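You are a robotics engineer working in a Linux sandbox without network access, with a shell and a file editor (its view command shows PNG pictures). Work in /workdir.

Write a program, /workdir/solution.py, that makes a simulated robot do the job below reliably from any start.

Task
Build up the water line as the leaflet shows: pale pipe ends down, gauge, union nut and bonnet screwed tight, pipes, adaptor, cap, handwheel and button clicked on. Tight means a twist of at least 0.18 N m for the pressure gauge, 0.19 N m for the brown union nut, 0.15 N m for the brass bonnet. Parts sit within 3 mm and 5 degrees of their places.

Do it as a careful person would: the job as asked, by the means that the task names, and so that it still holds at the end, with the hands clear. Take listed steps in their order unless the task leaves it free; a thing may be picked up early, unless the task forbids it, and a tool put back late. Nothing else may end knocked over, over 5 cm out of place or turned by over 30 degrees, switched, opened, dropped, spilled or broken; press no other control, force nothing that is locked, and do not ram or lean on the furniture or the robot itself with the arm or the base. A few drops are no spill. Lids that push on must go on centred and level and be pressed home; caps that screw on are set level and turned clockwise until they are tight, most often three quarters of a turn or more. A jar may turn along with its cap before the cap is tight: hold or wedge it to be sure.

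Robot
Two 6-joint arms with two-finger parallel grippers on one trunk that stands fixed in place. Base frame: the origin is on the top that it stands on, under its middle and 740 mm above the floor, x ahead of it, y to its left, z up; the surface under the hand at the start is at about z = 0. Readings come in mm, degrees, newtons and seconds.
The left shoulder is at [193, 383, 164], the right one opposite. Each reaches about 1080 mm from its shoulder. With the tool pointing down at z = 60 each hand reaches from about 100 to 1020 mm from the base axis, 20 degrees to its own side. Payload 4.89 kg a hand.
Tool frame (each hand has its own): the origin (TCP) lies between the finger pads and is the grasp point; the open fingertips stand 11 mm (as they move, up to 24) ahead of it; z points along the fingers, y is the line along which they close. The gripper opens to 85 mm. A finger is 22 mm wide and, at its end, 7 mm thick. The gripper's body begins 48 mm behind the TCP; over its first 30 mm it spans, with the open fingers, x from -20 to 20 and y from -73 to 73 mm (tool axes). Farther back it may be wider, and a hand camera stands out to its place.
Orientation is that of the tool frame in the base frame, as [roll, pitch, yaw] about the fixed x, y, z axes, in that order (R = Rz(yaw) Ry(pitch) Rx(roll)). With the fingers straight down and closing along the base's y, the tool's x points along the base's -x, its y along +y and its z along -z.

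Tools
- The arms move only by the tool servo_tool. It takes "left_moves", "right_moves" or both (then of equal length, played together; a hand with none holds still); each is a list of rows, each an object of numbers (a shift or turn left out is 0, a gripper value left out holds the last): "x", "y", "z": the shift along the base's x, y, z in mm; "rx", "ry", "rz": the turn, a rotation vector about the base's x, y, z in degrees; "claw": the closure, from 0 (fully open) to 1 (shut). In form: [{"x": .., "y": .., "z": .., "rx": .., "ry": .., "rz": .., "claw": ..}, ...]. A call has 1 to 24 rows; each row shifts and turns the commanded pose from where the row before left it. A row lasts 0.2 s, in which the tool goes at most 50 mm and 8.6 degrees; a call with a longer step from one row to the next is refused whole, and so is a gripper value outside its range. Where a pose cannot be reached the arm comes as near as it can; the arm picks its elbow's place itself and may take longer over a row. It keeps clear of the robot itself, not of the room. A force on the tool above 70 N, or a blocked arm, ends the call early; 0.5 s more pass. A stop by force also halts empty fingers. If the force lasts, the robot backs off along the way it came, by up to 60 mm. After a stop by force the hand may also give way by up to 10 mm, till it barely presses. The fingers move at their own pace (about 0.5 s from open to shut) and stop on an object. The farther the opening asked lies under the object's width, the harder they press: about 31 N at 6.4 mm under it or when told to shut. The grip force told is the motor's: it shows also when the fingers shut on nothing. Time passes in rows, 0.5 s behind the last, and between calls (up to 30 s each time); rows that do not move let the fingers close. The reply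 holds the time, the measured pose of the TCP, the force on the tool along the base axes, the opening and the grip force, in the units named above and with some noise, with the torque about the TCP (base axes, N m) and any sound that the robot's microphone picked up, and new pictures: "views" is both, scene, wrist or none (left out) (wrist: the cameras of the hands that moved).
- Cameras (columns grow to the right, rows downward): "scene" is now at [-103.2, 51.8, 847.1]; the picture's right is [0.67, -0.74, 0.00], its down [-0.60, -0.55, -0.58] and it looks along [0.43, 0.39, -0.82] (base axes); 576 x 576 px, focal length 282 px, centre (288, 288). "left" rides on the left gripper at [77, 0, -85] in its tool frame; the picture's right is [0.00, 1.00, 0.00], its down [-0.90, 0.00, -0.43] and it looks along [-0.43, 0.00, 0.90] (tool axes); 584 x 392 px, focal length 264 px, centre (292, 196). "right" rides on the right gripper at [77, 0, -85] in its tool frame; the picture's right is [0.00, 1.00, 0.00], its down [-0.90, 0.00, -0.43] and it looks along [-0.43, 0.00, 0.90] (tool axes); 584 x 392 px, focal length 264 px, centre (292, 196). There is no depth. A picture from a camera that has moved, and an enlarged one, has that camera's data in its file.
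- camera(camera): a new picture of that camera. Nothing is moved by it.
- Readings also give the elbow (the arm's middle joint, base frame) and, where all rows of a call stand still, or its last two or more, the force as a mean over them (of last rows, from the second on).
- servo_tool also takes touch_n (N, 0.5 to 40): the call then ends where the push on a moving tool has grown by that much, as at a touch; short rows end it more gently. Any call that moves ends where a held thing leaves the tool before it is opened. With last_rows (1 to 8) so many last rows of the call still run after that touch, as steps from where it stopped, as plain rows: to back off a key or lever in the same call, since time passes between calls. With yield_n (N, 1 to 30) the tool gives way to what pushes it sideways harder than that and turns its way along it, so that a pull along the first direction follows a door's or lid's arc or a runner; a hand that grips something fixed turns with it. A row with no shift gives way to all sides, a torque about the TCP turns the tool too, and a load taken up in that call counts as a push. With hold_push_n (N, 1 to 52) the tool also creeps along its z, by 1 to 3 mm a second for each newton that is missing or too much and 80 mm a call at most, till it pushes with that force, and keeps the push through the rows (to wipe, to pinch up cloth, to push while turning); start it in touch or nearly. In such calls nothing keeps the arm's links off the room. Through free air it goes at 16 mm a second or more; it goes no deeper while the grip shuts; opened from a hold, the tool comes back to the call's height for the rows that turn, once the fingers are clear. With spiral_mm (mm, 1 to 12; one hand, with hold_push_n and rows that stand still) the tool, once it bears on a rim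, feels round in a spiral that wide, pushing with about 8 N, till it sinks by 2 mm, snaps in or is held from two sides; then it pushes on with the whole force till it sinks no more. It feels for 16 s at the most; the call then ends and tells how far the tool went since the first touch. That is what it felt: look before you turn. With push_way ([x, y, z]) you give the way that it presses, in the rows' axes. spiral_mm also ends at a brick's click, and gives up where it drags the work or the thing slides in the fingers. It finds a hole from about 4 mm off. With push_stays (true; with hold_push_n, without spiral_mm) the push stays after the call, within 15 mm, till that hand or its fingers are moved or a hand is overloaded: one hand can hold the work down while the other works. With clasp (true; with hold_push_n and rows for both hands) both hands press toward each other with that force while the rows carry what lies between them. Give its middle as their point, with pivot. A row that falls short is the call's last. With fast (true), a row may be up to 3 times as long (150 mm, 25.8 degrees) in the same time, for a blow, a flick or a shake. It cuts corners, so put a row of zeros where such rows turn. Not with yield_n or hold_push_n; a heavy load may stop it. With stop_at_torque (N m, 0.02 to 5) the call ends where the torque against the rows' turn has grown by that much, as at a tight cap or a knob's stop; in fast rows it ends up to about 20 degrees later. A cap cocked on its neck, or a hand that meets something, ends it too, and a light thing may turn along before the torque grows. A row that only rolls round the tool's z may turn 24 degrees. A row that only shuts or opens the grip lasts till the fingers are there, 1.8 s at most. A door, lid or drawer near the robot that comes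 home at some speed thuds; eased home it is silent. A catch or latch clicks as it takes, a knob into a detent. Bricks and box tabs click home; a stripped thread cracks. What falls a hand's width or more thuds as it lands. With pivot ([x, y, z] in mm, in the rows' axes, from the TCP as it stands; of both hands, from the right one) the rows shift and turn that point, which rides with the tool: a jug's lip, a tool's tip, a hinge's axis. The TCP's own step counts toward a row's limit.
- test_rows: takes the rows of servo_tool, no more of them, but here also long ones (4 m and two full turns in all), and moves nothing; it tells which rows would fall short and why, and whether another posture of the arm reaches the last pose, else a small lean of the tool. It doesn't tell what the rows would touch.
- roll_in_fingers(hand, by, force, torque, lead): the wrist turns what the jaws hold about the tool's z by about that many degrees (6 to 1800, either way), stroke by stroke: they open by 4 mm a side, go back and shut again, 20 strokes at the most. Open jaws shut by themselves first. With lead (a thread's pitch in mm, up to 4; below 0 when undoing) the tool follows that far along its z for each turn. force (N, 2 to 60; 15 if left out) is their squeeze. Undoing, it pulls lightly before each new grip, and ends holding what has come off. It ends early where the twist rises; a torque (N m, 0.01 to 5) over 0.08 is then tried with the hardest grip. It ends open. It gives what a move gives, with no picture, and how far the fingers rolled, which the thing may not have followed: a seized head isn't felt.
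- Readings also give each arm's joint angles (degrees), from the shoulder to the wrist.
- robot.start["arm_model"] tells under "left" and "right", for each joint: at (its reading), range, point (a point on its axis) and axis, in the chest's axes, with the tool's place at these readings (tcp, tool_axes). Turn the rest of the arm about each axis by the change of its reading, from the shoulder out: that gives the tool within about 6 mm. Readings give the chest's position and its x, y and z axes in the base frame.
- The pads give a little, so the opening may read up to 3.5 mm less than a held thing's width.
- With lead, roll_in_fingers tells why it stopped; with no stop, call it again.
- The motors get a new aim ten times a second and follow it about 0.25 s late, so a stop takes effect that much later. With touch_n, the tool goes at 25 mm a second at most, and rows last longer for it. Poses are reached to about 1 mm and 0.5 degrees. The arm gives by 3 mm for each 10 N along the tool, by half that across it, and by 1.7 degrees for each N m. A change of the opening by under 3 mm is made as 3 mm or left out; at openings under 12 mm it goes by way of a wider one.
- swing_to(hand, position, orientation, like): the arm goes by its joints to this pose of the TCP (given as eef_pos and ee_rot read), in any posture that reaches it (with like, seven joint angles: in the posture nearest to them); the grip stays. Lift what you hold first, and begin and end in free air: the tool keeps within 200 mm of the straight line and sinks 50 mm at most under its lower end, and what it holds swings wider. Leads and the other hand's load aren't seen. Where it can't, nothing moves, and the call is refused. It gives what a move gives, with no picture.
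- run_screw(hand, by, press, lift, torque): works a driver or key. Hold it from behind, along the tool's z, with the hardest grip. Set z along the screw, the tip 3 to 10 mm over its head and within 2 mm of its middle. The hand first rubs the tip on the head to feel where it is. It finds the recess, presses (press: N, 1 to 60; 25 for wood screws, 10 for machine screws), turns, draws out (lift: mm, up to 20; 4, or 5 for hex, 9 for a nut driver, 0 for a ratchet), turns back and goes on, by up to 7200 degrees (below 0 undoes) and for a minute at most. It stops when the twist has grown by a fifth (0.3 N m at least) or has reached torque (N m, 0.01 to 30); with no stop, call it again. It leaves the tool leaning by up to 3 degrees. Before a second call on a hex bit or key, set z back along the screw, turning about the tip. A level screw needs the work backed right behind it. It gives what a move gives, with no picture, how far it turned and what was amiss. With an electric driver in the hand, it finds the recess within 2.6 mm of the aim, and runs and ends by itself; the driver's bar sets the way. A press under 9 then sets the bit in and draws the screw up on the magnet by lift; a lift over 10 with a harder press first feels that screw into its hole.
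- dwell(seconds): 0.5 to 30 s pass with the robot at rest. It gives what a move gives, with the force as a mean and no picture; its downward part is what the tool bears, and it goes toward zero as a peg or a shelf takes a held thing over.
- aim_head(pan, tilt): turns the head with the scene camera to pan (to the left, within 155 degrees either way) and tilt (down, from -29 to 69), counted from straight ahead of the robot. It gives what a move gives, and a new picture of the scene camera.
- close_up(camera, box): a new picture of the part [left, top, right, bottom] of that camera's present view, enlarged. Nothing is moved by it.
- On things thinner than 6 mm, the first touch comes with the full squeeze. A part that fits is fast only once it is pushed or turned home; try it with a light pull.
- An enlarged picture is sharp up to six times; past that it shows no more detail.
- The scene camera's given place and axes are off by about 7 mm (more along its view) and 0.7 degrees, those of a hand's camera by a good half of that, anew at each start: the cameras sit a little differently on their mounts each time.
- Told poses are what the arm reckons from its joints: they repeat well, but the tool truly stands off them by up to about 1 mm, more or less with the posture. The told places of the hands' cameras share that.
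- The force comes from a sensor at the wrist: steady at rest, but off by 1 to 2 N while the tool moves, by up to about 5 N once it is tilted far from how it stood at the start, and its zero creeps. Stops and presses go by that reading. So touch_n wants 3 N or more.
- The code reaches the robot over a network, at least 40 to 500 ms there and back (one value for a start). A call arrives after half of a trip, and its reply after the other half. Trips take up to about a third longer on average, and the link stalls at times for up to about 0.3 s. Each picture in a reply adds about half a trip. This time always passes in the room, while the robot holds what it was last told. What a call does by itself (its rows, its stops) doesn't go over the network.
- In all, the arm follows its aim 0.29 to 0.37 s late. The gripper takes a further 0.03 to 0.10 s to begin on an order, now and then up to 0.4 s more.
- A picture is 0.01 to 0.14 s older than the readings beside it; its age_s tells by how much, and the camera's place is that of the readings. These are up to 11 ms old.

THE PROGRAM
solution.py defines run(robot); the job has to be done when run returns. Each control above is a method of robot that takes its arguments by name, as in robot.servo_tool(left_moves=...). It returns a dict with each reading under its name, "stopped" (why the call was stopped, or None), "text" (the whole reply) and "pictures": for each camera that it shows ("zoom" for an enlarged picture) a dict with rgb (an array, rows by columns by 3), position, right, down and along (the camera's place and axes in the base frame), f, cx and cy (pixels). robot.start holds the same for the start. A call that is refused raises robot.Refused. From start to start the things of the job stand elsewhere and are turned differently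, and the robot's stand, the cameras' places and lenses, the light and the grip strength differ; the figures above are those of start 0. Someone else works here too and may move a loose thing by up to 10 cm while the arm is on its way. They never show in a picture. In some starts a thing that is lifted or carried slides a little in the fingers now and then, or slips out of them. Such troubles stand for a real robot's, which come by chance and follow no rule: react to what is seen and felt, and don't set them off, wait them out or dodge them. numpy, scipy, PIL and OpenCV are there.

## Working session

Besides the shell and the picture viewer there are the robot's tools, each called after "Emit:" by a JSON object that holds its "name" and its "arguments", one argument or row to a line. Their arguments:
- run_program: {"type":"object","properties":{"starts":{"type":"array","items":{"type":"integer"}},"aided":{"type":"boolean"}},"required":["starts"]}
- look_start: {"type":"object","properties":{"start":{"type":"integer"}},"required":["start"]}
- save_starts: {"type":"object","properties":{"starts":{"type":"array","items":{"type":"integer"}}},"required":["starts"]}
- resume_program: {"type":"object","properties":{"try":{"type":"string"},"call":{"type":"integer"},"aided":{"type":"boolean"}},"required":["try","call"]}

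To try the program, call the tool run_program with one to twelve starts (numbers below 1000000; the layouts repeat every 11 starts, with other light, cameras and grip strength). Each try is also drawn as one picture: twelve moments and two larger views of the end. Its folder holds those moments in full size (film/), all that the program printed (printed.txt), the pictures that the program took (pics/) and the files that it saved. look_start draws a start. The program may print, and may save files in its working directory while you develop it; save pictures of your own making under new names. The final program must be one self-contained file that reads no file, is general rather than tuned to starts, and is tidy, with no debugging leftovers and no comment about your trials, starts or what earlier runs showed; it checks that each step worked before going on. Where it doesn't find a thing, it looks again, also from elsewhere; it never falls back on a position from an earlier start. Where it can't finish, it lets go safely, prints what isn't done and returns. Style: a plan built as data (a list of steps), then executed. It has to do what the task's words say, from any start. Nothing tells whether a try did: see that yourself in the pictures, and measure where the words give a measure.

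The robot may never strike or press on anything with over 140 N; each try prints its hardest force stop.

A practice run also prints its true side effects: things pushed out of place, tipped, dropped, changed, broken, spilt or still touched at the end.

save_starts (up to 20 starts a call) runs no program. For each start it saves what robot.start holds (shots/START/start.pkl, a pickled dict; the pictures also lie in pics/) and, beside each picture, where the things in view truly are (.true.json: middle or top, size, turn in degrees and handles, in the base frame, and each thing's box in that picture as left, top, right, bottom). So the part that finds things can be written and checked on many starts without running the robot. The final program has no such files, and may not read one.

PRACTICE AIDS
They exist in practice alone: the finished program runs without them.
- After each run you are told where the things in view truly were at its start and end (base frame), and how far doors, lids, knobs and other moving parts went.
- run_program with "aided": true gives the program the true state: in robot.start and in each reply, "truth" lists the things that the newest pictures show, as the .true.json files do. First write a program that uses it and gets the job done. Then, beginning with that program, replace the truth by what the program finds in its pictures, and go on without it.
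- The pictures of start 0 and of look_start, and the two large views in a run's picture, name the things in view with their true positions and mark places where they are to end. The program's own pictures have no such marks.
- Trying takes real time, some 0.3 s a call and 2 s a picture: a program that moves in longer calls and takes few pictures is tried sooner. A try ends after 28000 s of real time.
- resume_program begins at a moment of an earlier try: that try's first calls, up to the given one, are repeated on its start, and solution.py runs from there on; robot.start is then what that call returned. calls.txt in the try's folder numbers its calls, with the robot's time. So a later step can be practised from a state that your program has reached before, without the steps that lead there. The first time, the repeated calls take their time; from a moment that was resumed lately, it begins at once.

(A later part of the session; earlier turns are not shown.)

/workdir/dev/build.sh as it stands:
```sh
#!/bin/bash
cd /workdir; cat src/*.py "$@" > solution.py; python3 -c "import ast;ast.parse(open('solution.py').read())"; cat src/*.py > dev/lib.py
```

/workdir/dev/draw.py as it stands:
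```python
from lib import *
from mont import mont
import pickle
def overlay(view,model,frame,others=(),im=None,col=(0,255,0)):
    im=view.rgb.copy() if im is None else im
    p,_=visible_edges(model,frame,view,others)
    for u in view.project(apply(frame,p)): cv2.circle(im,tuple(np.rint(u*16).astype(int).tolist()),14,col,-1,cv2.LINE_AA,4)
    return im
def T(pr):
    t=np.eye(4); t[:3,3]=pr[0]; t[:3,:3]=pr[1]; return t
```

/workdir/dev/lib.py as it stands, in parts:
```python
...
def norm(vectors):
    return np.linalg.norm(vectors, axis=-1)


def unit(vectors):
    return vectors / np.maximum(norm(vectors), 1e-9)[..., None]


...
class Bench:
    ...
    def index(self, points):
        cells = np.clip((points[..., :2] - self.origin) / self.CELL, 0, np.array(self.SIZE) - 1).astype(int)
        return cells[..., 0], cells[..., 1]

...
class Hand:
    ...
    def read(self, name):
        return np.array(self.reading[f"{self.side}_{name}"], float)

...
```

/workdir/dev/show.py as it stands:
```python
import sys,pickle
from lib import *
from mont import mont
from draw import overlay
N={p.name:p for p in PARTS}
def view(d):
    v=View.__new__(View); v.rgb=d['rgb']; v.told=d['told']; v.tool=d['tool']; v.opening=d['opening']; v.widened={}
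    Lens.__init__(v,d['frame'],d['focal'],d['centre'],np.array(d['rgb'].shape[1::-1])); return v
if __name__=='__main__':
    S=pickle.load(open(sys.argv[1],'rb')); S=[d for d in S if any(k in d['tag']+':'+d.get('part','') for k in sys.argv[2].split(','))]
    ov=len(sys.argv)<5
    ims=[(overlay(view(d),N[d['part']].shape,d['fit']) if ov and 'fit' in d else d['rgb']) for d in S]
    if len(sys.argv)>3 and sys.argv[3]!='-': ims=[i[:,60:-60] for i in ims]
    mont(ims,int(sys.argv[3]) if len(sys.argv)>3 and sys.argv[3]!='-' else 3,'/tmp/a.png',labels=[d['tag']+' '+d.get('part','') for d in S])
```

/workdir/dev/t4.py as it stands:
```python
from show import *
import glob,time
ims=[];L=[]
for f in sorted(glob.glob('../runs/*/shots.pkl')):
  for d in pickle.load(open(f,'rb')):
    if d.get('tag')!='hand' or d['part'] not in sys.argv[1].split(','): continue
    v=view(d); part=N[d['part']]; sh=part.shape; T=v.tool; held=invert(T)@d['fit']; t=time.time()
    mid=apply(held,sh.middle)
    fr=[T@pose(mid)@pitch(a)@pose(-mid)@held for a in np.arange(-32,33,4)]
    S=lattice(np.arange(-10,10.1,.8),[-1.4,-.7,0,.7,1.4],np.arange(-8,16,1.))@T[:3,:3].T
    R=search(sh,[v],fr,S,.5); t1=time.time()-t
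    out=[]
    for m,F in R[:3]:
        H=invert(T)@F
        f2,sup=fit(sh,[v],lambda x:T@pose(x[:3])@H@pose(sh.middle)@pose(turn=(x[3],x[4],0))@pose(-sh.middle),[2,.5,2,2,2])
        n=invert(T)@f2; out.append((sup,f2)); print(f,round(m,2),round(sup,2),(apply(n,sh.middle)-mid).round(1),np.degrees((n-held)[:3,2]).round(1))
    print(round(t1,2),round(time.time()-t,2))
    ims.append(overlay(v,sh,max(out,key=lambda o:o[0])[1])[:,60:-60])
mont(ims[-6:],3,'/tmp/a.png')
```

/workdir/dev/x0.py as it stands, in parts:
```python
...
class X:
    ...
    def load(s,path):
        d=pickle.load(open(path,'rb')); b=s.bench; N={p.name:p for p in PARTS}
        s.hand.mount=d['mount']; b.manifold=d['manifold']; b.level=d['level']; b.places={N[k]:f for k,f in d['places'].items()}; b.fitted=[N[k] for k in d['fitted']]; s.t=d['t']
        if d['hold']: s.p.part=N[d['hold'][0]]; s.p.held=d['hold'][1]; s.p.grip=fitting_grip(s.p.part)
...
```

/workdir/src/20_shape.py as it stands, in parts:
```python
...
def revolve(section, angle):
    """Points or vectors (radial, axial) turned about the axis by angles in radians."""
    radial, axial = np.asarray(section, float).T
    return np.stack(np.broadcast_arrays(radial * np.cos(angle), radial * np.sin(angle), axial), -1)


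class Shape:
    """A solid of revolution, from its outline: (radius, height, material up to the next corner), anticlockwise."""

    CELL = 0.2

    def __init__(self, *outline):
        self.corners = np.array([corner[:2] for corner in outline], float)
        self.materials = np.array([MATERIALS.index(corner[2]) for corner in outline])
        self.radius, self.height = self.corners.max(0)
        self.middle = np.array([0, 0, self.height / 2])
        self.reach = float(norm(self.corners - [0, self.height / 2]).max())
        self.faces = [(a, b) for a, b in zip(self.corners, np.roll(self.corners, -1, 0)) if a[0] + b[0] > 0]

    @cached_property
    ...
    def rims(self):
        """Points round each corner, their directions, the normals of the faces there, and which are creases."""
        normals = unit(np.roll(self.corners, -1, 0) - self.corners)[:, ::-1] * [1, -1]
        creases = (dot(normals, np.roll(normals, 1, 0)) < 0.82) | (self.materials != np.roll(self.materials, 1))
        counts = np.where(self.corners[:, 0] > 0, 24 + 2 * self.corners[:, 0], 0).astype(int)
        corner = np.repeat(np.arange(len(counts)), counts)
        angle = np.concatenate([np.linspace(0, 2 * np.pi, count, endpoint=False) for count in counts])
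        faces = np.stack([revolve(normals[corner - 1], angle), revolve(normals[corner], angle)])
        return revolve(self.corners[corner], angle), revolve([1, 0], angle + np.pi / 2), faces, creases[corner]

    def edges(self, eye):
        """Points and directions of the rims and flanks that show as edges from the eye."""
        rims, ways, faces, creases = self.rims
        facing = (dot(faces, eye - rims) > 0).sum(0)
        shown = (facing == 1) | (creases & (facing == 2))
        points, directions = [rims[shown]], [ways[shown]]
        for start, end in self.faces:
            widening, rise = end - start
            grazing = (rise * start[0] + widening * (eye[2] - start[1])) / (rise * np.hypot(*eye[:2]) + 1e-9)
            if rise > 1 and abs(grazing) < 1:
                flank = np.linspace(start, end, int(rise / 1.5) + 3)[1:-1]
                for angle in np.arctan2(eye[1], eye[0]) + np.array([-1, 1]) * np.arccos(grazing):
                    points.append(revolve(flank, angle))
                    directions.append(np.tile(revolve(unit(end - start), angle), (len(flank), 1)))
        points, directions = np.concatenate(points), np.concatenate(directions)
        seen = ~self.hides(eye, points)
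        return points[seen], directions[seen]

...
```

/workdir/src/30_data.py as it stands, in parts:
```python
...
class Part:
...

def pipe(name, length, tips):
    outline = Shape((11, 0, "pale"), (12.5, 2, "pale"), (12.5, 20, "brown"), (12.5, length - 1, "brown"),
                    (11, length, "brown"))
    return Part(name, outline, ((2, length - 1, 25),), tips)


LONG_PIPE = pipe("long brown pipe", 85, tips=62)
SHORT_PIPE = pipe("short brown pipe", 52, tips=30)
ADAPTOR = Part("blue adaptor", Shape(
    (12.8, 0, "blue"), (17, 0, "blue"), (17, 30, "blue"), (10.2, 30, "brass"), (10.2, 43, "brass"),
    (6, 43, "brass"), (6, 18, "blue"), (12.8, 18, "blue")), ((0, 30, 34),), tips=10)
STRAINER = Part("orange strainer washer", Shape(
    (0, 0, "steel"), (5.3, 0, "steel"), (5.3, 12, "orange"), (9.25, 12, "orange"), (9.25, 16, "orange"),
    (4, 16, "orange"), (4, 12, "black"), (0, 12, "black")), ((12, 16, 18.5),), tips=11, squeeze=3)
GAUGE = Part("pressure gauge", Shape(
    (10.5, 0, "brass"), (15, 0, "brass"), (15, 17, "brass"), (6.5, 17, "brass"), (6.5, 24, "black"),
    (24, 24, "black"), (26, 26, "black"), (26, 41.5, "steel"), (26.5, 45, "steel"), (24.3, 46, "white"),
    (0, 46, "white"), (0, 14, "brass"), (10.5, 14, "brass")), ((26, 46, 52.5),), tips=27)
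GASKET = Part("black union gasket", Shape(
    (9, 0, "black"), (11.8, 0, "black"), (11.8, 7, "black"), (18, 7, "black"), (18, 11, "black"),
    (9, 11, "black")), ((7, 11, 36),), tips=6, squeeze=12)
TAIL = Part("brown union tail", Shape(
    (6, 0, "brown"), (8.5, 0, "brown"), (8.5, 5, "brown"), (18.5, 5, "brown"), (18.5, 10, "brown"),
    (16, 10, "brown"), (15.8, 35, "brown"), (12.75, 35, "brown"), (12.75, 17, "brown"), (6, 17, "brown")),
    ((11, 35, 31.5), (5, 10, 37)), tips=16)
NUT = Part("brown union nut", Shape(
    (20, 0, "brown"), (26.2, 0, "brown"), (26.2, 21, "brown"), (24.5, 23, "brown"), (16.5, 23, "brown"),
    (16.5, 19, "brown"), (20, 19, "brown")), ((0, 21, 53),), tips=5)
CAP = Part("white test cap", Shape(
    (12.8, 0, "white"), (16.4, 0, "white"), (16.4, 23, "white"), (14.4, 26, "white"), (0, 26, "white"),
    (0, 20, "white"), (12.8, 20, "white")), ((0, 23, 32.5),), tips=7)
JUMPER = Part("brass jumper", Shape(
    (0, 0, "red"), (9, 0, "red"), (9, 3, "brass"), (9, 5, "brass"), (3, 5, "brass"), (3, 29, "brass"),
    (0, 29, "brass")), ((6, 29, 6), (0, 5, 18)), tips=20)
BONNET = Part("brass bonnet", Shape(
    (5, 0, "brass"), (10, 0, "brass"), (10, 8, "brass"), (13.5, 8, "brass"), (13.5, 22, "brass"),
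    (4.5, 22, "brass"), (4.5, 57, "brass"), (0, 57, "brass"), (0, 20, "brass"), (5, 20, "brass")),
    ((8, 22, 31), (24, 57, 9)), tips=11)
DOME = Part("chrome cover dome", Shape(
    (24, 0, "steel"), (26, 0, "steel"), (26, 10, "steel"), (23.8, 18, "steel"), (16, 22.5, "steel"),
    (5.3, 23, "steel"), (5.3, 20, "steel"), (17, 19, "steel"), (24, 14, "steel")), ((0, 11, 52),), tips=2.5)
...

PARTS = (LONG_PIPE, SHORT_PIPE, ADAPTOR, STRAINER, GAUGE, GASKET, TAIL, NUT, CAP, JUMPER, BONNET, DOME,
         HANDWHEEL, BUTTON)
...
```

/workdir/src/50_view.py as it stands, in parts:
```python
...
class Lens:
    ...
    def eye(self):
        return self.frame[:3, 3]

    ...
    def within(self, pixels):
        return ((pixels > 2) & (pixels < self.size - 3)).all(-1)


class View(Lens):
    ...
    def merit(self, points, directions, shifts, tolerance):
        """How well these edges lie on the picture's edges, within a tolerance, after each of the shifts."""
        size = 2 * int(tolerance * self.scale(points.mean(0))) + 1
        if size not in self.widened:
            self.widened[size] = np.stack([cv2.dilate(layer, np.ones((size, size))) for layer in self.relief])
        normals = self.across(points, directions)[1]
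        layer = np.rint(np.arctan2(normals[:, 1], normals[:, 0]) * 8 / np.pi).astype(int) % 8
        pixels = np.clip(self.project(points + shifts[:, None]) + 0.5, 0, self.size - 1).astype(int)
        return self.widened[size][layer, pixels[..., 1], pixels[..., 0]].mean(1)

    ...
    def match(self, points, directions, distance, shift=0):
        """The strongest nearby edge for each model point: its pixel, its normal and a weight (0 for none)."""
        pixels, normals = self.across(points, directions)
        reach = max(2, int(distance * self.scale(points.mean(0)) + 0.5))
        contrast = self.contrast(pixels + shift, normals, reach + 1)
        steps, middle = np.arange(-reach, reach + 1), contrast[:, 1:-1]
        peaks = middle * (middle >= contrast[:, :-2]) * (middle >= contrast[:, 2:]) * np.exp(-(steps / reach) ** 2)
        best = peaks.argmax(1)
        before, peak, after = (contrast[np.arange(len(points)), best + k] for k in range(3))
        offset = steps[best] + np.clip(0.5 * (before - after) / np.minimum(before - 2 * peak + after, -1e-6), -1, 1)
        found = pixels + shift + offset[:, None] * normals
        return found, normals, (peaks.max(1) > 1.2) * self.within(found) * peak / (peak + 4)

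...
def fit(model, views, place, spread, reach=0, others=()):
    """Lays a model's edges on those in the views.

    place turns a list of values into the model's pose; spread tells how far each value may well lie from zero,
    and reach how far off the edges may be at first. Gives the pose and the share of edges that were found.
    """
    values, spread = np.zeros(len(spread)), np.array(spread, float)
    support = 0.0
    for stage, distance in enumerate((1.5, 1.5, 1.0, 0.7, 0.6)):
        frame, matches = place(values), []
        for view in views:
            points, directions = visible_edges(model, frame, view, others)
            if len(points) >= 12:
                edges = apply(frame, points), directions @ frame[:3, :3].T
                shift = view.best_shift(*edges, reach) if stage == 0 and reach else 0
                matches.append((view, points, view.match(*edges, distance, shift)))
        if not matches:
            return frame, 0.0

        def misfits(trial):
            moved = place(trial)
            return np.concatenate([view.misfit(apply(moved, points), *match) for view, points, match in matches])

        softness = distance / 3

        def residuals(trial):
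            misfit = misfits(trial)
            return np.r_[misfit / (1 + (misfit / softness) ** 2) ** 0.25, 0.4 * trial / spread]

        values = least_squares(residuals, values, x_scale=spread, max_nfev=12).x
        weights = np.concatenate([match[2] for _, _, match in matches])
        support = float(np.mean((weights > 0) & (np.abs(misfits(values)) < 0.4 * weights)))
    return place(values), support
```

View /tmp/a.png

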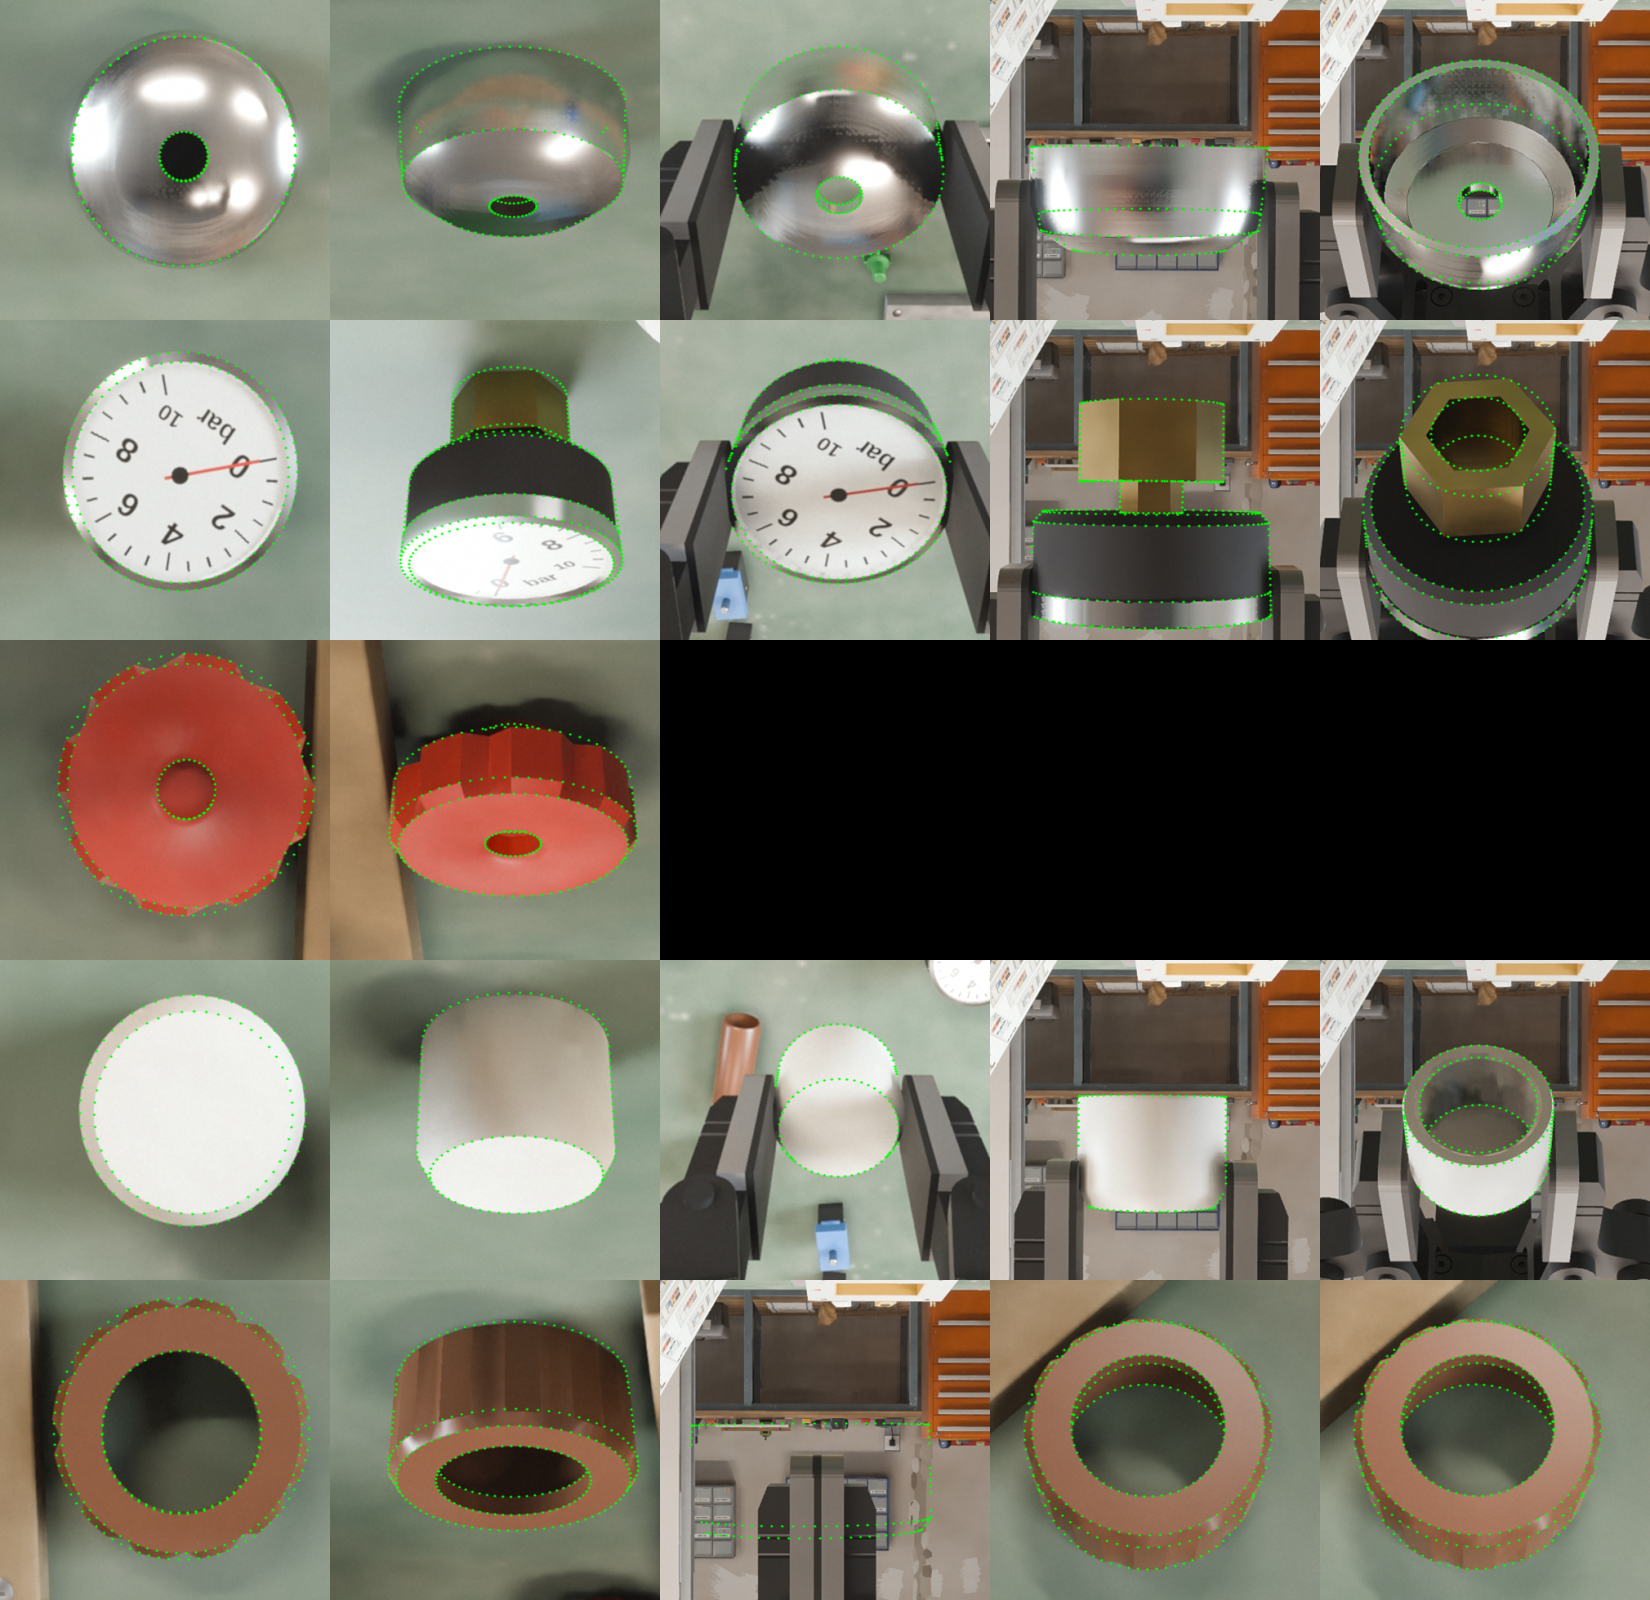

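```bash
cd /workdir/dev; python3 refine.py strainer,button,bonnet,adaptor,tail,gasket,jumper,short,long
```

```text
strainer 5 support 0.95
    [5.3 0. ] -> [4.89 0.  ] rim 80 0.86 w 0.84 flank 48 0.94
    [ 5.3 12. ] -> [ 5.43 12.37] rim 38 0.92 w 0.79 flank 0 
    [ 9.25 12.  ] -> [ 9.06 12.5 ] rim 84 0.94 w 0.85 flank 12 1.0
    [ 9.25 16.  ] -> [ 9.44 16.11] rim 138 0.98 w 0.83 flank 0 
    [ 4. 16.] -> [ 3.83 16.12] rim 93 1.0 w 0.89 flank 0 
    [ 4. 12.] -> [ 4.01 12.09] rim 30 0.97 w 0.93 flank 0 
button 2 support 0.89
    [5. 0.] -> [4.42 0.  ] rim 15 1.0 w 0.81 flank 2 0.0
    [8.5 5. ] -> [8.34 4.5 ] rim 20 1.0 w 0.76 flank 10 1.0
    [ 8.5 12. ] -> [ 8.59 11.77] rim 39 0.79 w 0.82 flank 0 
    [ 7.  13.5] -> [ 8.51 11.79] rim 82 0.9 w 0.83 flank 0 
bonnet 7 support 0.71
    [5. 0.] -> [4.48 0.  ] rim 64 0.64 w 0.51 flank 0 
    [10.  0.] -> [ 9.54 -0.  ] rim 158 0.77 w 0.61 flank 46 0.8
    [10.  8.] -> [9.94 8.3 ] rim 47 0.53 w 0.41 flank 0 
    [13.5  8. ] -> [14.06  8.26] rim 206 0.57 w 0.61 flank 138 0.76
    [13.5 22. ] -> [13.85 22.38] rim 256 0.68 w 0.65 flank 0 
    [ 4.5 22. ] -> [ 4.27 22.55] rim 92 0.89 w 0.7 flank 270 0.79
    [ 4.5 57. ] -> [ 4.24 56.17] rim 158 0.71 w 0.78 flank 0 
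adaptor 4 support 0.89
    [17.  0.] -> [17.08  0.  ] rim 107 0.95 w 0.82 flank 160 0.94
    [17. 30.] -> [16.82 29.84] rim 171 0.75 w 0.76 flank 0 
    [10.2 30. ] -> [10.29 29.94] rim 65 0.97 w 0.89 flank 52 0.73
    [10.2 43. ] -> [ 9.88 42.35] rim 150 0.93 w 0.81 flank 0 
    [ 6. 43.] -> [ 5.89 42.33] rim 88 1.0 w 0.9 flank 0 
    [ 6. 18.] -> [ 5.68 17.85] rim 3 1.0 w 0.95 flank 0 
tail 6 support 0.92
    [6. 0.] -> [ 5.99 -0.  ] rim 75 0.93 w 0.6 flank 0 
    [8.5 0. ] -> [ 7.98 -0.  ] rim 59 0.97 w 0.72 flank 12 0.75
    [8.5 5. ] -> [8.62 3.48] rim 37 0.7 w 0.61 flank 4 0.5
    [18.5  5. ] -> [18.51  5.56] rim 168 0.97 w 0.83 flank 30 0.97
    [18.5 10. ] -> [18.54  9.66] rim 202 0.87 w 0.78 flank 0 
    [16. 10.] -> [15.98 10.2 ] rim 105 0.99 w 0.68 flank 109 0.93
    [15.8 35. ] -> [15.95 34.9 ] rim 247 0.96 w 0.82 flank 0 
    [12.75 35.  ] -> [12.74 34.84] rim 196 0.99 w 0.83 flank 0 
    [12.75 17.  ] -> [13.94 15.68] rim 71 0.65 w 0.57 flank 0 
    [ 6. 17.] -> [ 5.93 16.79] rim 90 0.89 w 0.73 flank 0 
gasket 2 support 0.9
    [9. 0.] -> [8.96 0.  ] rim 35 0.83 w 0.8 flank 0 
    [11.8  0. ] -> [12.6 -0. ] rim 22 0.68 w 0.49 flank 0 
    [18.  7.] -> [18.07  7.42] rim 28 0.89 w 0.69 flank 6 0.67
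    [18. 11.] -> [17.96 11.43] rim 118 0.94 w 0.81 flank 0 
    [ 9. 11.] -> [ 8.81 10.59] rim 82 0.94 w 0.72 flank 0 
jumper 5 support 0.94
    [9. 0.] -> [8.49 0.  ] rim 96 1.0 w 0.87 flank 18 0.56
    [9. 3.] -> [8.65 3.15] rim 75 0.84 w 0.85 flank 10 0.8
    [9. 5.] -> [9.04 4.74] rim 140 0.95 w 0.83 flank 0 
    [3. 5.] -> [2.86 5.27] rim 55 0.98 w 0.76 flank 107 0.98
    [ 3. 29.] -> [ 2.98 28.74] rim 79 0.95 w 0.8 flank 0 
short 2 support 0.93
    [11.  0.] -> [11.1  0. ] rim 28 1.0 w 0.77 flank 0 
    [12.5  2. ] -> [12.55  0.2 ] rim 47 0.72 w 0.59 flank 56 0.98
    [12.5 20. ] -> [12.44 20.12] rim 46 1.0 w 0.85 flank 88 0.99
    [12.5 51. ] -> [12.2  51.88] rim 46 0.83 w 0.78 flank 0 
    [11. 52.] -> [11.07 52.21] rim 25 1.0 w 0.81 flank 0 
long 2 support 0.94
    [11.  0.] -> [10.93 -0.  ] rim 24 1.0 w 0.83 flank 0 
    [12.5  2. ] -> [12.36  0.75] rim 46 0.72 w 0.77 flank 40 0.98
    [12.5 20. ] -> [12.51 20.26] rim 47 1.0 w 0.87 flank 166 0.97
    [12.5 84. ] -> [12.32 85.04] rim 35 0.8 w 0.73 flank 0 
    [11. 85.] -> [11.   85.15] rim 46 1.0 w 0.88 flank 0 
```

View /tmp/a.png

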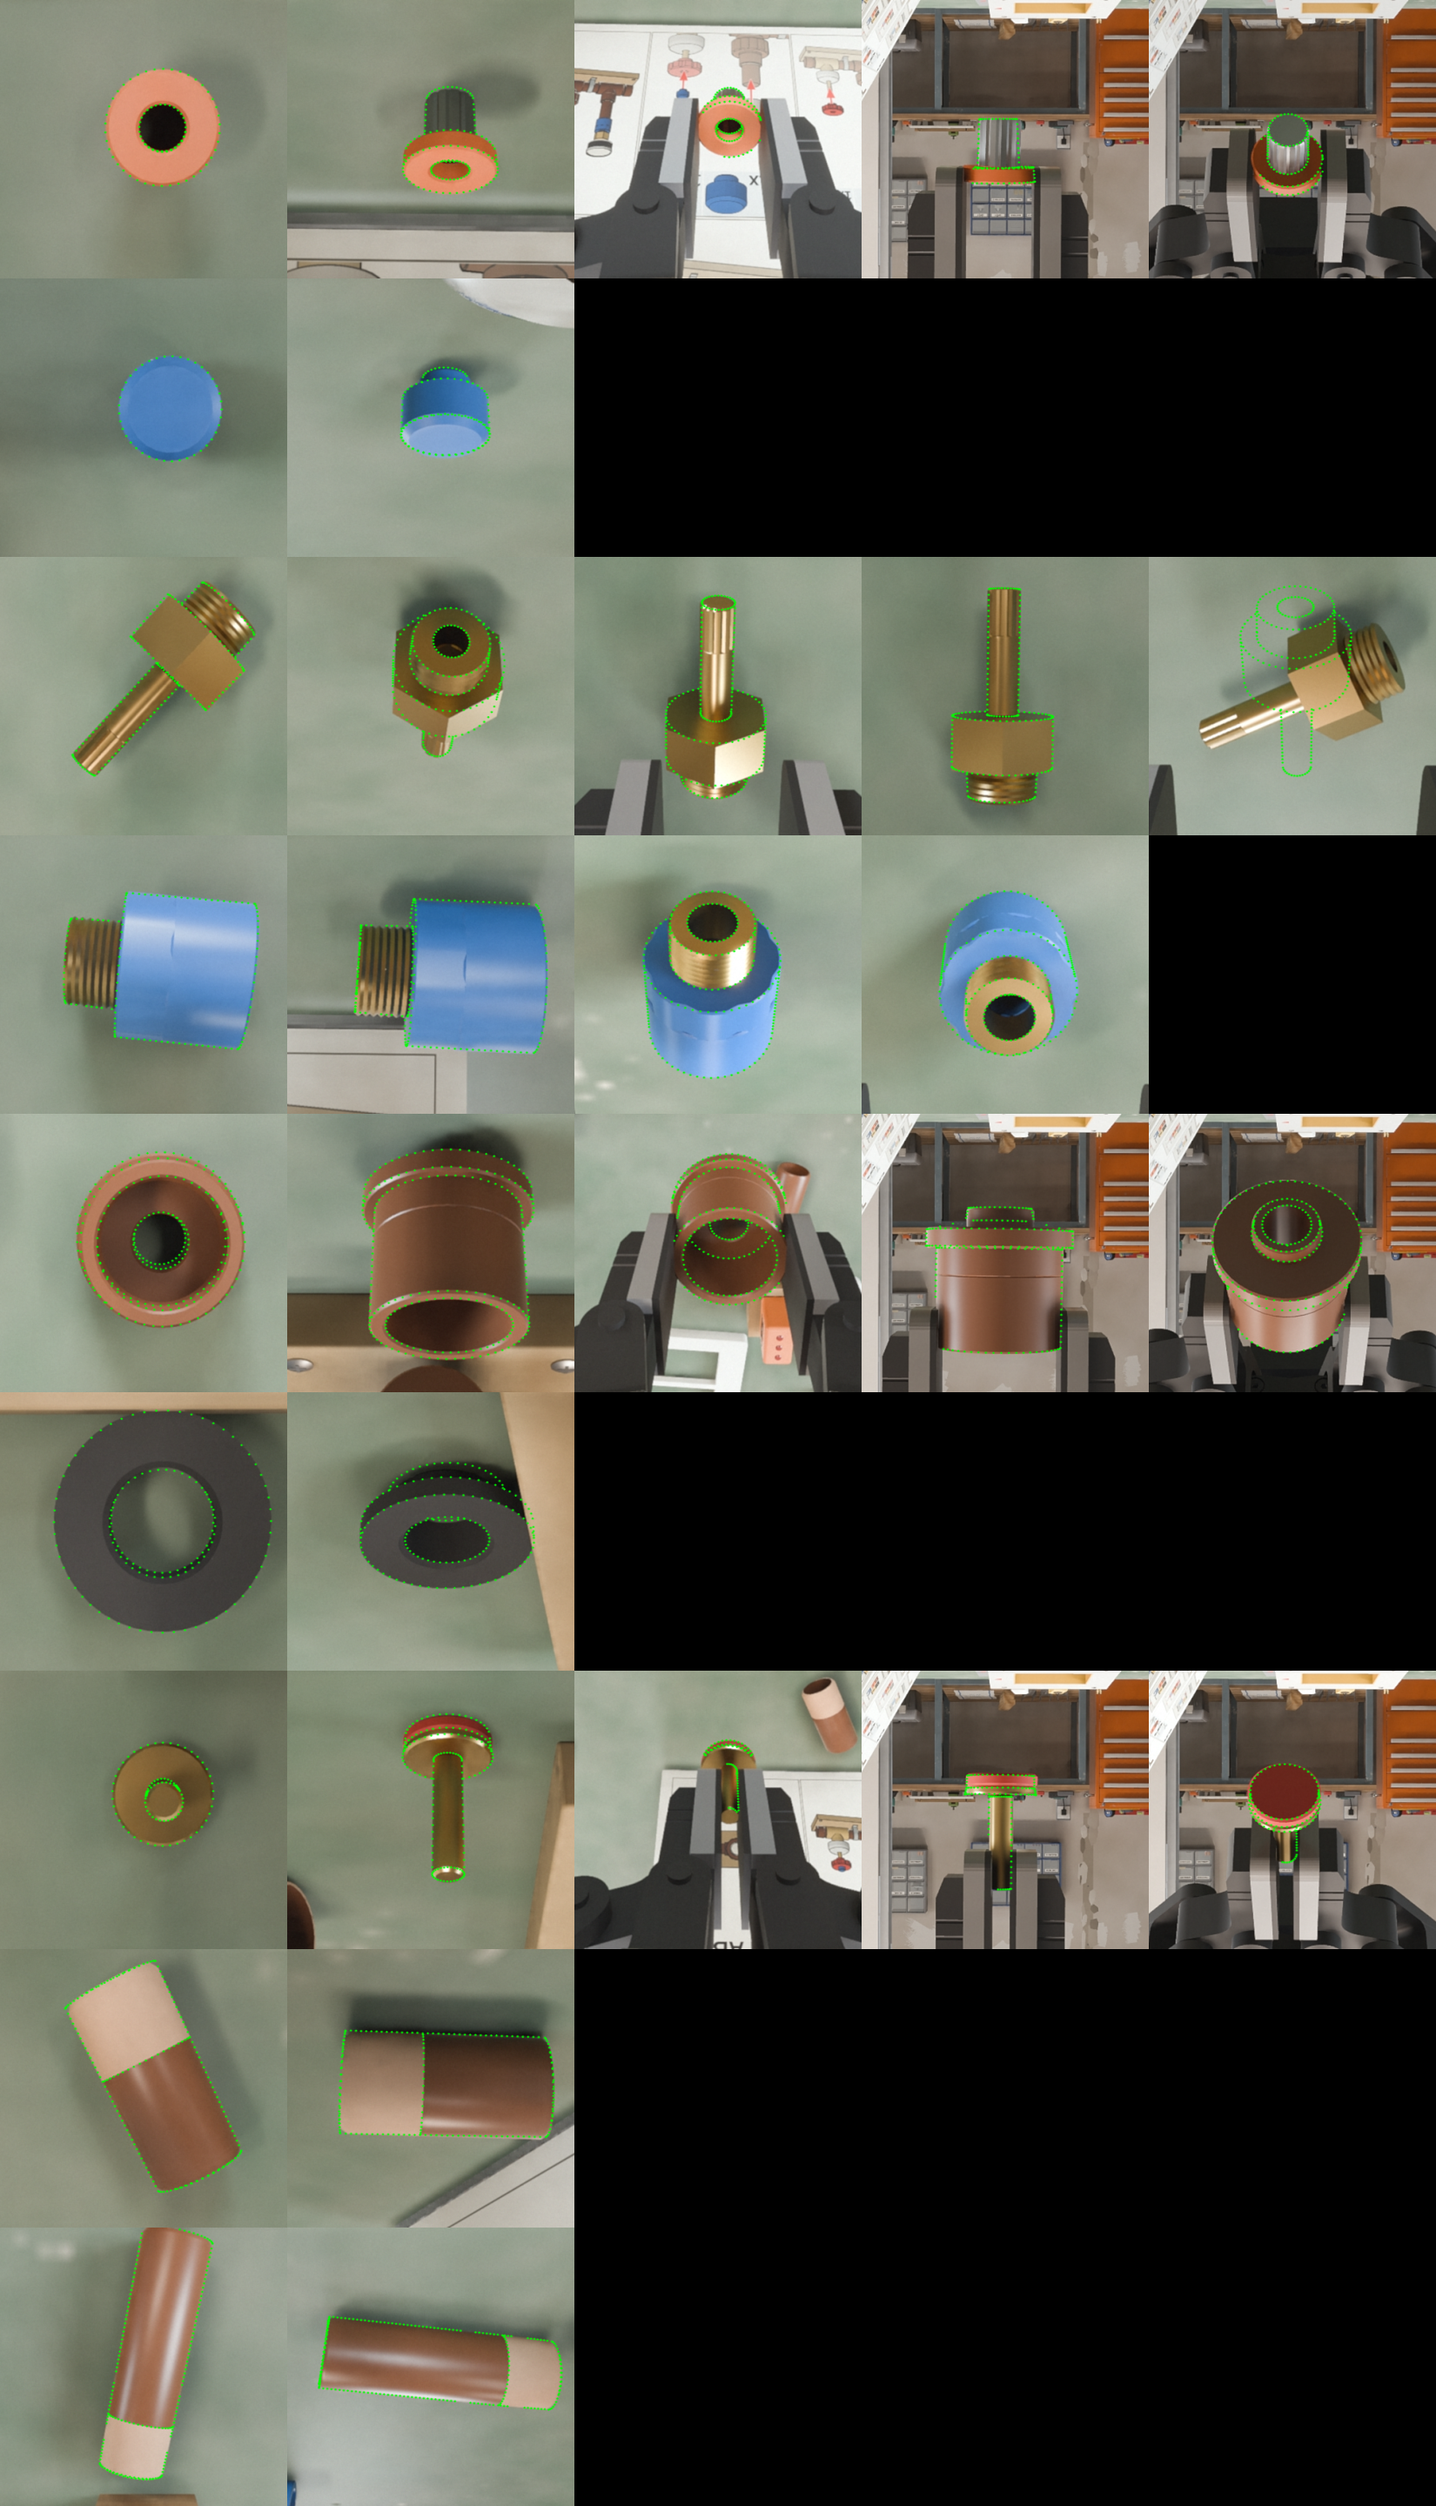

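```bash
cd /workdir; python3 - <<'E'
import json,glob
seen={}
for f in glob.glob('shots/5/pics/*.true.json')+glob.glob('shots/*/pics/*.true.json')+glob.glob('shots/*/*.true.json'):
    d=json.load(open(f)); d=d if isinstance(d,list) else d.get('things',d)
    for t in d:
        if t['name'] not in seen: seen[t['name']]=t; print({k:v for k,v in t.items() if k in('name','size','foot_top_z','tilt')})
E
```

```text
{'name': 'orange strainer washer', 'size': [19.0, 19.0, 16.0], 'tilt': 0, 'foot_top_z': [0.0, 16.0]}
{'name': 'black union gasket', 'size': [36.0, 36.0, 11.0], 'tilt': 0, 'foot_top_z': [0.0, 11.0]}
{'name': 'brown union tail', 'size': [37.0, 37.0, 35.0], 'tilt': 0, 'foot_top_z': [0.0, 35.0]}
{'name': 'brass jumper', 'size': [18.0, 18.0, 29.0], 'tilt': 0, 'foot_top_z': [0.0, 29.0]}
{'name': 'chrome cover dome', 'size': [52.0, 52.0, 23.0], 'tilt': 0, 'foot_top_z': [0.0, 23.0]}
{'name': 'long brown pipe', 'size': [25.0, 25.0, 85.0], 'tilt': 90, 'foot_top_z': [0.0, 25.0]}
{'name': 'blue adaptor', 'size': [34.0, 34.0, 43.0], 'tilt': 90, 'foot_top_z': [0.0, 34.0]}
{'name': 'brass bonnet', 'size': [31.0, 27.0, 57.0], 'tilt': 90, 'foot_top_z': [0.0, 27.0]}
{'name': 'brown union nut', 'size': [54.0, 54.0, 23.0], 'tilt': 0, 'foot_top_z': [0.0, 23.0]}
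{'name': 'pressure gauge', 'size': [53.0, 53.0, 46.0], 'tilt': 0, 'foot_top_z': [0.0, 46.0]}
{'name': 'short brown pipe', 'size': [25.0, 25.0, 52.0], 'tilt': 90, 'foot_top_z': [0.0, 25.0]}
{'name': 'red handwheel', 'size': [47.0, 47.0, 22.0], 'tilt': 0, 'foot_top_z': [0.0, 22.0]}
{'name': 'white test cap', 'size': [33.0, 33.0, 26.0], 'tilt': 0, 'foot_top_z': [0.0, 26.0]}
{'name': 'blue index button', 'size': [17.0, 17.0, 13.0], 'tilt': 0, 'foot_top_z': [0.0, 14.0]}
{'name': 'red cement tile', 'size': [50.0, 50.0, 16.0], 'tilt': 0, 'foot_top_z': [0.0, 16.0]}
{'name': 'blue cement tile', 'size': [50.0, 50.0, 16.0], 'tilt': 0, 'foot_top_z': [0.0, 16.0]}
{'name': 'orange socket tester', 'size': [38.0, 22.0, 65.0], 'tilt': 0, 'foot_top_z': [2.0, 67.0]}
{'name': 'green cross spacer', 'size': [22.0, 22.0, 25.0], 'tilt': 0, 'foot_top_z': [0.0, 25.0]}
{'name': 'blue dimmer module', 'size': [47.0, 24.0, 41.0], 'tilt': 0, 'foot_top_z': [0.0, 41.0]}
{'name': 'white switch module', 'size': [47.0, 24.0, 30.0], 'tilt': 0, 'foot_top_z': [0.0, 31.0]}
{'name': 'white dimmer knob', 'size': [20.0, 20.0, 15.0], 'tilt': 0, 'foot_top_z': [0.0, 15.0]}
{'name': 'white cover plate', 'size': [124.0, 124.0, 11.0], 'tilt': 0, 'foot_top_z': [0.0, 11.0]}
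{'name': 'leaflet', 'size': [420.0, 193.0, 265.0], 'tilt': 0, 'foot_top_z': [0.0, 265.0]}
```

```bash
cd /workdir && python3 - <<'E'
s=open('src/30_data.py').read()
a=s.index('def pipe('); b=s.index('PARTS = (')
s=s[:a]+'''def pipe(name, length, tips):
    outline = Shape((11, 0, "pale"), (12.5, 0.5, "pale"), (12.5, 20, "brown"), (12.5, length - 0.2, "brown"),
                    (11, length, "brown"))
    return Part(name, outline, ((2, length - 1, 25),), tips)


LONG_PIPE = pipe("long brown pipe", 85, tips=62)
SHORT_PIPE = pipe("short brown pipe", 52, tips=30)
ADAPTOR = Part("blue adaptor", Shape(
    (12.8, 0, "blue"), (17, 0, "blue"), (16.9, 30, "blue"), (10.2, 30, "brass"), (10, 42.6, "brass"),
    (6, 42.6, "brass"), (6, 18, "blue"), (12.8, 18, "blue"), rough=[2]), ((0, 30, 34),), tips=10)
STRAINER = Part("orange strainer washer", Shape(
    (0, 0, "steel"), (5, 0, "steel"), (5.3, 12.3, "orange"), (9.3, 12.3, "orange"), (9.4, 16, "orange"),
    (3.9, 16, "orange"), (3.9, 12, "black"), (0, 12, "black")), ((12, 16, 18.5),), tips=11, squeeze=3)
GAUGE = Part("pressure gauge", Shape(
    (10, 0, "brass"), (15.4, 0, "brass"), (15.4, 17, "brass"), (6.7, 17, "brass"), (6.7, 24, "black"),
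    (24, 24, "black"), (26, 26, "black"), (26.3, 41, "steel"), (26.5, 46, "steel"), (24.5, 46.4, "white"),
    (0, 46.4, "white"), (0, 14, "brass"), (10, 14, "brass"), rough=[0, 1, 2, 3, 4, 12]), ((26, 46, 52.5),), tips=27)
GASKET = Part("black union gasket", Shape(
    (9, 0, "black"), (12, 0, "black"), (12, 7.2, "black"), (18, 7.2, "black"), (18, 11.2, "black"),
    (8.9, 11, "black")), ((7, 11, 36),), tips=6, squeeze=12)
TAIL = Part("brown union tail", Shape(
    (6, 0, "brown"), (8.2, 0, "brown"), (8.5, 5.5, "brown"), (18.5, 5.5, "brown"), (18.5, 9.8, "brown"),
    (16, 10.1, "brown"), (16, 35, "brown"), (12.75, 35, "brown"), (12.75, 17, "brown"), (6, 17, "brown")),
    ((11, 35, 31.5), (5, 10, 37)), tips=16)
NUT = Part("brown union nut", Shape(
    (20.7, 0, "brown"), (26.5, 0, "brown"), (26.6, 20.8, "brown"), (25, 23, "brown"), (16.6, 23, "brown"),
    (16.7, 18.7, "brown"), (20.7, 18.7, "brown"), rough=[1, 2]), ((0, 21, 53),), tips=5)
CAP = Part("white test cap", Shape(
    (12.8, 0, "white"), (16.3, 0, "white"), (16.3, 20.5, "white"), (14.1, 24.2, "white"), (0, 24.2, "white"),
    (0, 19.5, "white"), (12.8, 19.5, "white")), ((0, 22, 32.5),), tips=7)
JUMPER = Part("brass jumper", Shape(
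    (0, 0, "red"), (8.6, 0, "red"), (8.7, 3, "brass"), (9, 4.8, "brass"), (3, 5.2, "brass"), (3, 28.8, "brass"),
    (0, 29, "brass")), ((6, 29, 6), (0, 5, 18)), tips=20)
BONNET = Part("brass bonnet", Shape(
    (4.2, 0, "brass"), (9.7, 0, "brass"), (10, 8, "brass"), (14.1, 8, "brass"), (14.1, 22, "brass"),
    (4.2, 22, "brass"), (4.3, 56.5, "brass"), (0, 56.5, "brass"), (0, 20, "brass"), (4.2, 20, "brass"),
    rough=[3, 4]), ((8, 22, 31), (24, 57, 9)), tips=11)
DOME = Part("chrome cover dome", Shape(
    (24, 0, "steel"), (26.1, 0, "steel"), (25.3, 10, "steel"), (24, 18, "steel"), (17, 22.4, "steel"),
    (5.1, 23, "steel"), (5.1, 20, "steel"), (17, 19.5, "steel"), (22, 17, "steel")), ((0, 11, 52),), tips=2.5)
HANDWHEEL = Part("red handwheel", Shape(
    (4.7, 0, "red"), (8.5, 0, "red"), (8.5, 10, "red"), (23.3, 10, "red"), (23.5, 20, "red"), (22, 22.2, "red"),
    (5.4, 21.6, "red"), (5.4, 16, "red"), (0, 16, "red"), (0, 13, "red"), (4.7, 13, "red"), rough=[3, 4]),
    ((10, 21, 46),), tips=7)
BUTTON = Part("blue index button", Shape(
    (0, 0, "blue"), (4.7, 0, "blue"), (4.7, 4.7, "blue"), (8.4, 4.7, "blue"), (8.5, 11.8, "blue"), (7, 13.4, "blue"),
    (0, 13.4, "blue")), ((5, 12, 17),), tips=6)

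'''+s[b:]
open('src/30_data.py','w').write(s)
s=open('src/20_shape.py').read()
s=s.replace('''    """A solid of revolution, from its outline: (radius, height, material up to the next corner), anticlockwise."""
''','''    """A solid of revolution, from its outline: (radius, height, material up to the next corner), anticlockwise.

    rough lists the corners that are truly ribbed or six-sided; their edges are trusted less.
    """
''')
s=s.replace("def __init__(self, *outline):","def __init__(self, *outline, rough=()):")
s=s.replace('''        self.faces = [(a, b) for a, b in zip(self.corners, np.roll(self.corners, -1, 0)) if a[0] + b[0] > 0]
''','''        self.faces = list(zip(self.corners, np.roll(self.corners, -1, 0)))
        self.trust = np.where(np.isin(np.arange(len(outline)), rough), 0.3, 1.0)
''')
s=s.replace('''        return revolve(self.corners[corner], angle), revolve([1, 0], angle + np.pi / 2), faces, creases[corner]
''','''        ways = revolve([1, 0], angle + np.pi / 2) * self.trust[corner, None]
        return revolve(self.corners[corner], angle), ways, faces, creases[corner]
''')
s=s.replace('''"""Points and directions of the rims and flanks that show as edges from the eye."""''','''"""Points and directions (as long as their trust) of the rims and flanks that show as edges from the eye."""''')
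s=s.replace('''        for start, end in self.faces:
            widening''','''        for (start, end), trust in zip(self.faces, np.maximum(self.trust, np.roll(self.trust, -1))):
            widening''')
s=s.replace("if rise > 1 and abs(grazing) < 1:","if rise > 1 and start[0] > 0 and abs(grazing) < 1:")
s=s.replace("np.tile(revolve(unit(end - start), angle), (len(flank), 1))","np.tile(trust * revolve(unit(end - start), angle), (len(flank), 1))")
open('src/20_shape.py','w').write(s)
s=open('src/50_view.py').read()
s=s.replace("return found, normals, (peaks.max(1) > 1.2) * self.within(found) * peak / (peak + 4)","return found, normals, norm(directions) * (peaks.max(1) > 1.2) * self.within(found) * peak / (peak + 4)")
s=s.replace("return self.widened[size][layer, pixels[..., 1], pixels[..., 0]].mean(1)","return np.average(self.widened[size][layer, pixels[..., 1], pixels[..., 0]], 1, norm(directions))")
s=s.replace('''        frame, matches = place(values), []''','''        frame, matches, trust = place(values), [], []''')
s=s.replace('''                matches.append((view, points, view.match(*edges, distance, shift)))
''','''                matches.append((view, points, view.match(*edges, distance, shift)))
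                trust.append(norm(directions))
''')
s=s.replace("support = float(np.mean((weights > 0) & (np.abs(misfits(values)) < 0.4 * weights)))","support = np.average(np.abs(misfits(values)) < 0.4 * weights, weights=np.concatenate(trust))")
open('src/50_view.py','w').write(s)
E
dev/build.sh; cd dev; sed -i "s/for f in sorted(glob.glob('..\/runs\/\*\/shots.pkl')):/for f in sorted(glob.glob('..\/runs\/*\/shots.pkl'))[-7:]:/" t4.py; python3 t4.py "chrome cover dome,brass bonnet,brass jumper,blue adaptor" | tail -40
```

```text
../runs/014_start5/shots.pkl 0.9 0.9 [ 0.7  0.1 -0.8] [-0.1 -0.5 -0.1]
../runs/014_start5/shots.pkl 0.88 0.86 [-0.5  0.1  0.8] [ 0.6 -0.2  1.1]
../runs/014_start5/shots.pkl 0.87 0.88 [ 2.5 -0.  -3.1] [-0.8 -0.5 -1.4]
0.28 0.38
../runs/014_start5/shots.pkl 0.96 0.86 [-0.4 -0.1  0.1] [-0.4 -0.2 -0.7]
../runs/014_start5/shots.pkl 0.91 0.84 [-3.4  0.1  4.3] [ 1.  -0.   1.8]
../runs/014_start5/shots.pkl 0.9 0.88 [ 0.6 -0.1 -1.2] [-0.9 -0.4 -1.5]
0.27 0.39
../runs/014_start5/shots.pkl 0.96 0.92 [ 1.  -0.2 -2.2] [1.8 0.2 0. ]
../runs/014_start5/shots.pkl 0.96 0.87 [ 0.6 -0.1 -1.1] [0.1 0.2 0. ]
../runs/014_start5/shots.pkl 0.96 0.92 [ 1.7 -0.2 -3.1] [2.6 0.1 0.1]
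0.26 0.36
../runs/014_start5/shots.pkl 0.93 0.86 [-1.2  0.1  0.9] [-2.5  0.4  0.1]
../runs/014_start5/shots.pkl 0.92 0.91 [ 1.4 -0.  -2.6] [ 1.8 -0.1  0. ]
../runs/014_start5/shots.pkl 0.92 0.91 [ 1.3 -0.  -2.7] [ 2.3 -0.1  0.1]
0.27 0.38
../runs/018_start5/shots.pkl 0.97 0.91 [ 0.2  0.  -0.1] [0.1 0.1 0.2]
../runs/018_start5/shots.pkl 0.94 0.91 [-0.2  0.   0.4] [0.3 0.1 0.5]
../runs/018_start5/shots.pkl 0.89 0.79 [ 0.  -0.7  1.5] [-1.   2.2 -1.6]
0.35 0.47
../runs/018_start5/shots.pkl 0.99 0.95 [ 0.7 -0.  -0.8] [-0.1  0.1 -0.2]
../runs/018_start5/shots.pkl 0.95 0.94 [ 0.3  0.  -0.3] [0.  0.1 0.1]
../runs/018_start5/shots.pkl 0.92 0.96 [ 1.1 -0.  -1.1] [-0.2  0.1 -0.3]
0.39 0.49
../runs/018_start5/shots.pkl 0.99 0.94 [ 0.3 -0.  -0.6] [-0.1 -0.1  0. ]
../runs/018_start5/shots.pkl 0.97 0.95 [ 0.3 -0.  -0.7] [ 0.1 -0.1 -0. ]
../runs/018_start5/shots.pkl 0.95 0.92 [ 0.1 -0.  -0.4] [-0.3 -0.1  0. ]
0.34 0.43
../runs/018_start5/shots.pkl 0.98 0.91 [ 0.6 -0.1 -1.1] [ 0.3  0.1 -0. ]
../runs/018_start5/shots.pkl 0.97 0.92 [ 0.7 -0.1 -1.2] [ 0.4  0.1 -0. ]
../runs/018_start5/shots.pkl 0.94 0.91 [ 0.4 -0.  -0.8] [ 0.1  0.  -0. ]
0.34 0.45
../runs/018_start5/shots.pkl 0.9 0.92 [-0.2 -0.   0.2] [-0. -0. -0.]
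../runs/018_start5/shots.pkl 0.82 0.9 [-0.1 -0.   0.1] [-0.3 -0.  -0. ]
../runs/018_start5/shots.pkl 0.76 0.93 [-0.3 -0.   0.3] [ 0.2 -0.1  0. ]
0.29 0.38
../runs/018_start5/shots.pkl 0.89 0.87 [-0.5 -0.1  0.5] [-0.3 -0.2 -0. ]
../runs/018_start5/shots.pkl 0.8 0.87 [-0.4 -0.1  0.4] [-0.4 -0.2 -0. ]
../runs/018_start5/shots.pkl 0.78 0.86 [-0.5 -0.1  0.5] [-0.1 -0.2 -0. ]
0.28 0.37
```

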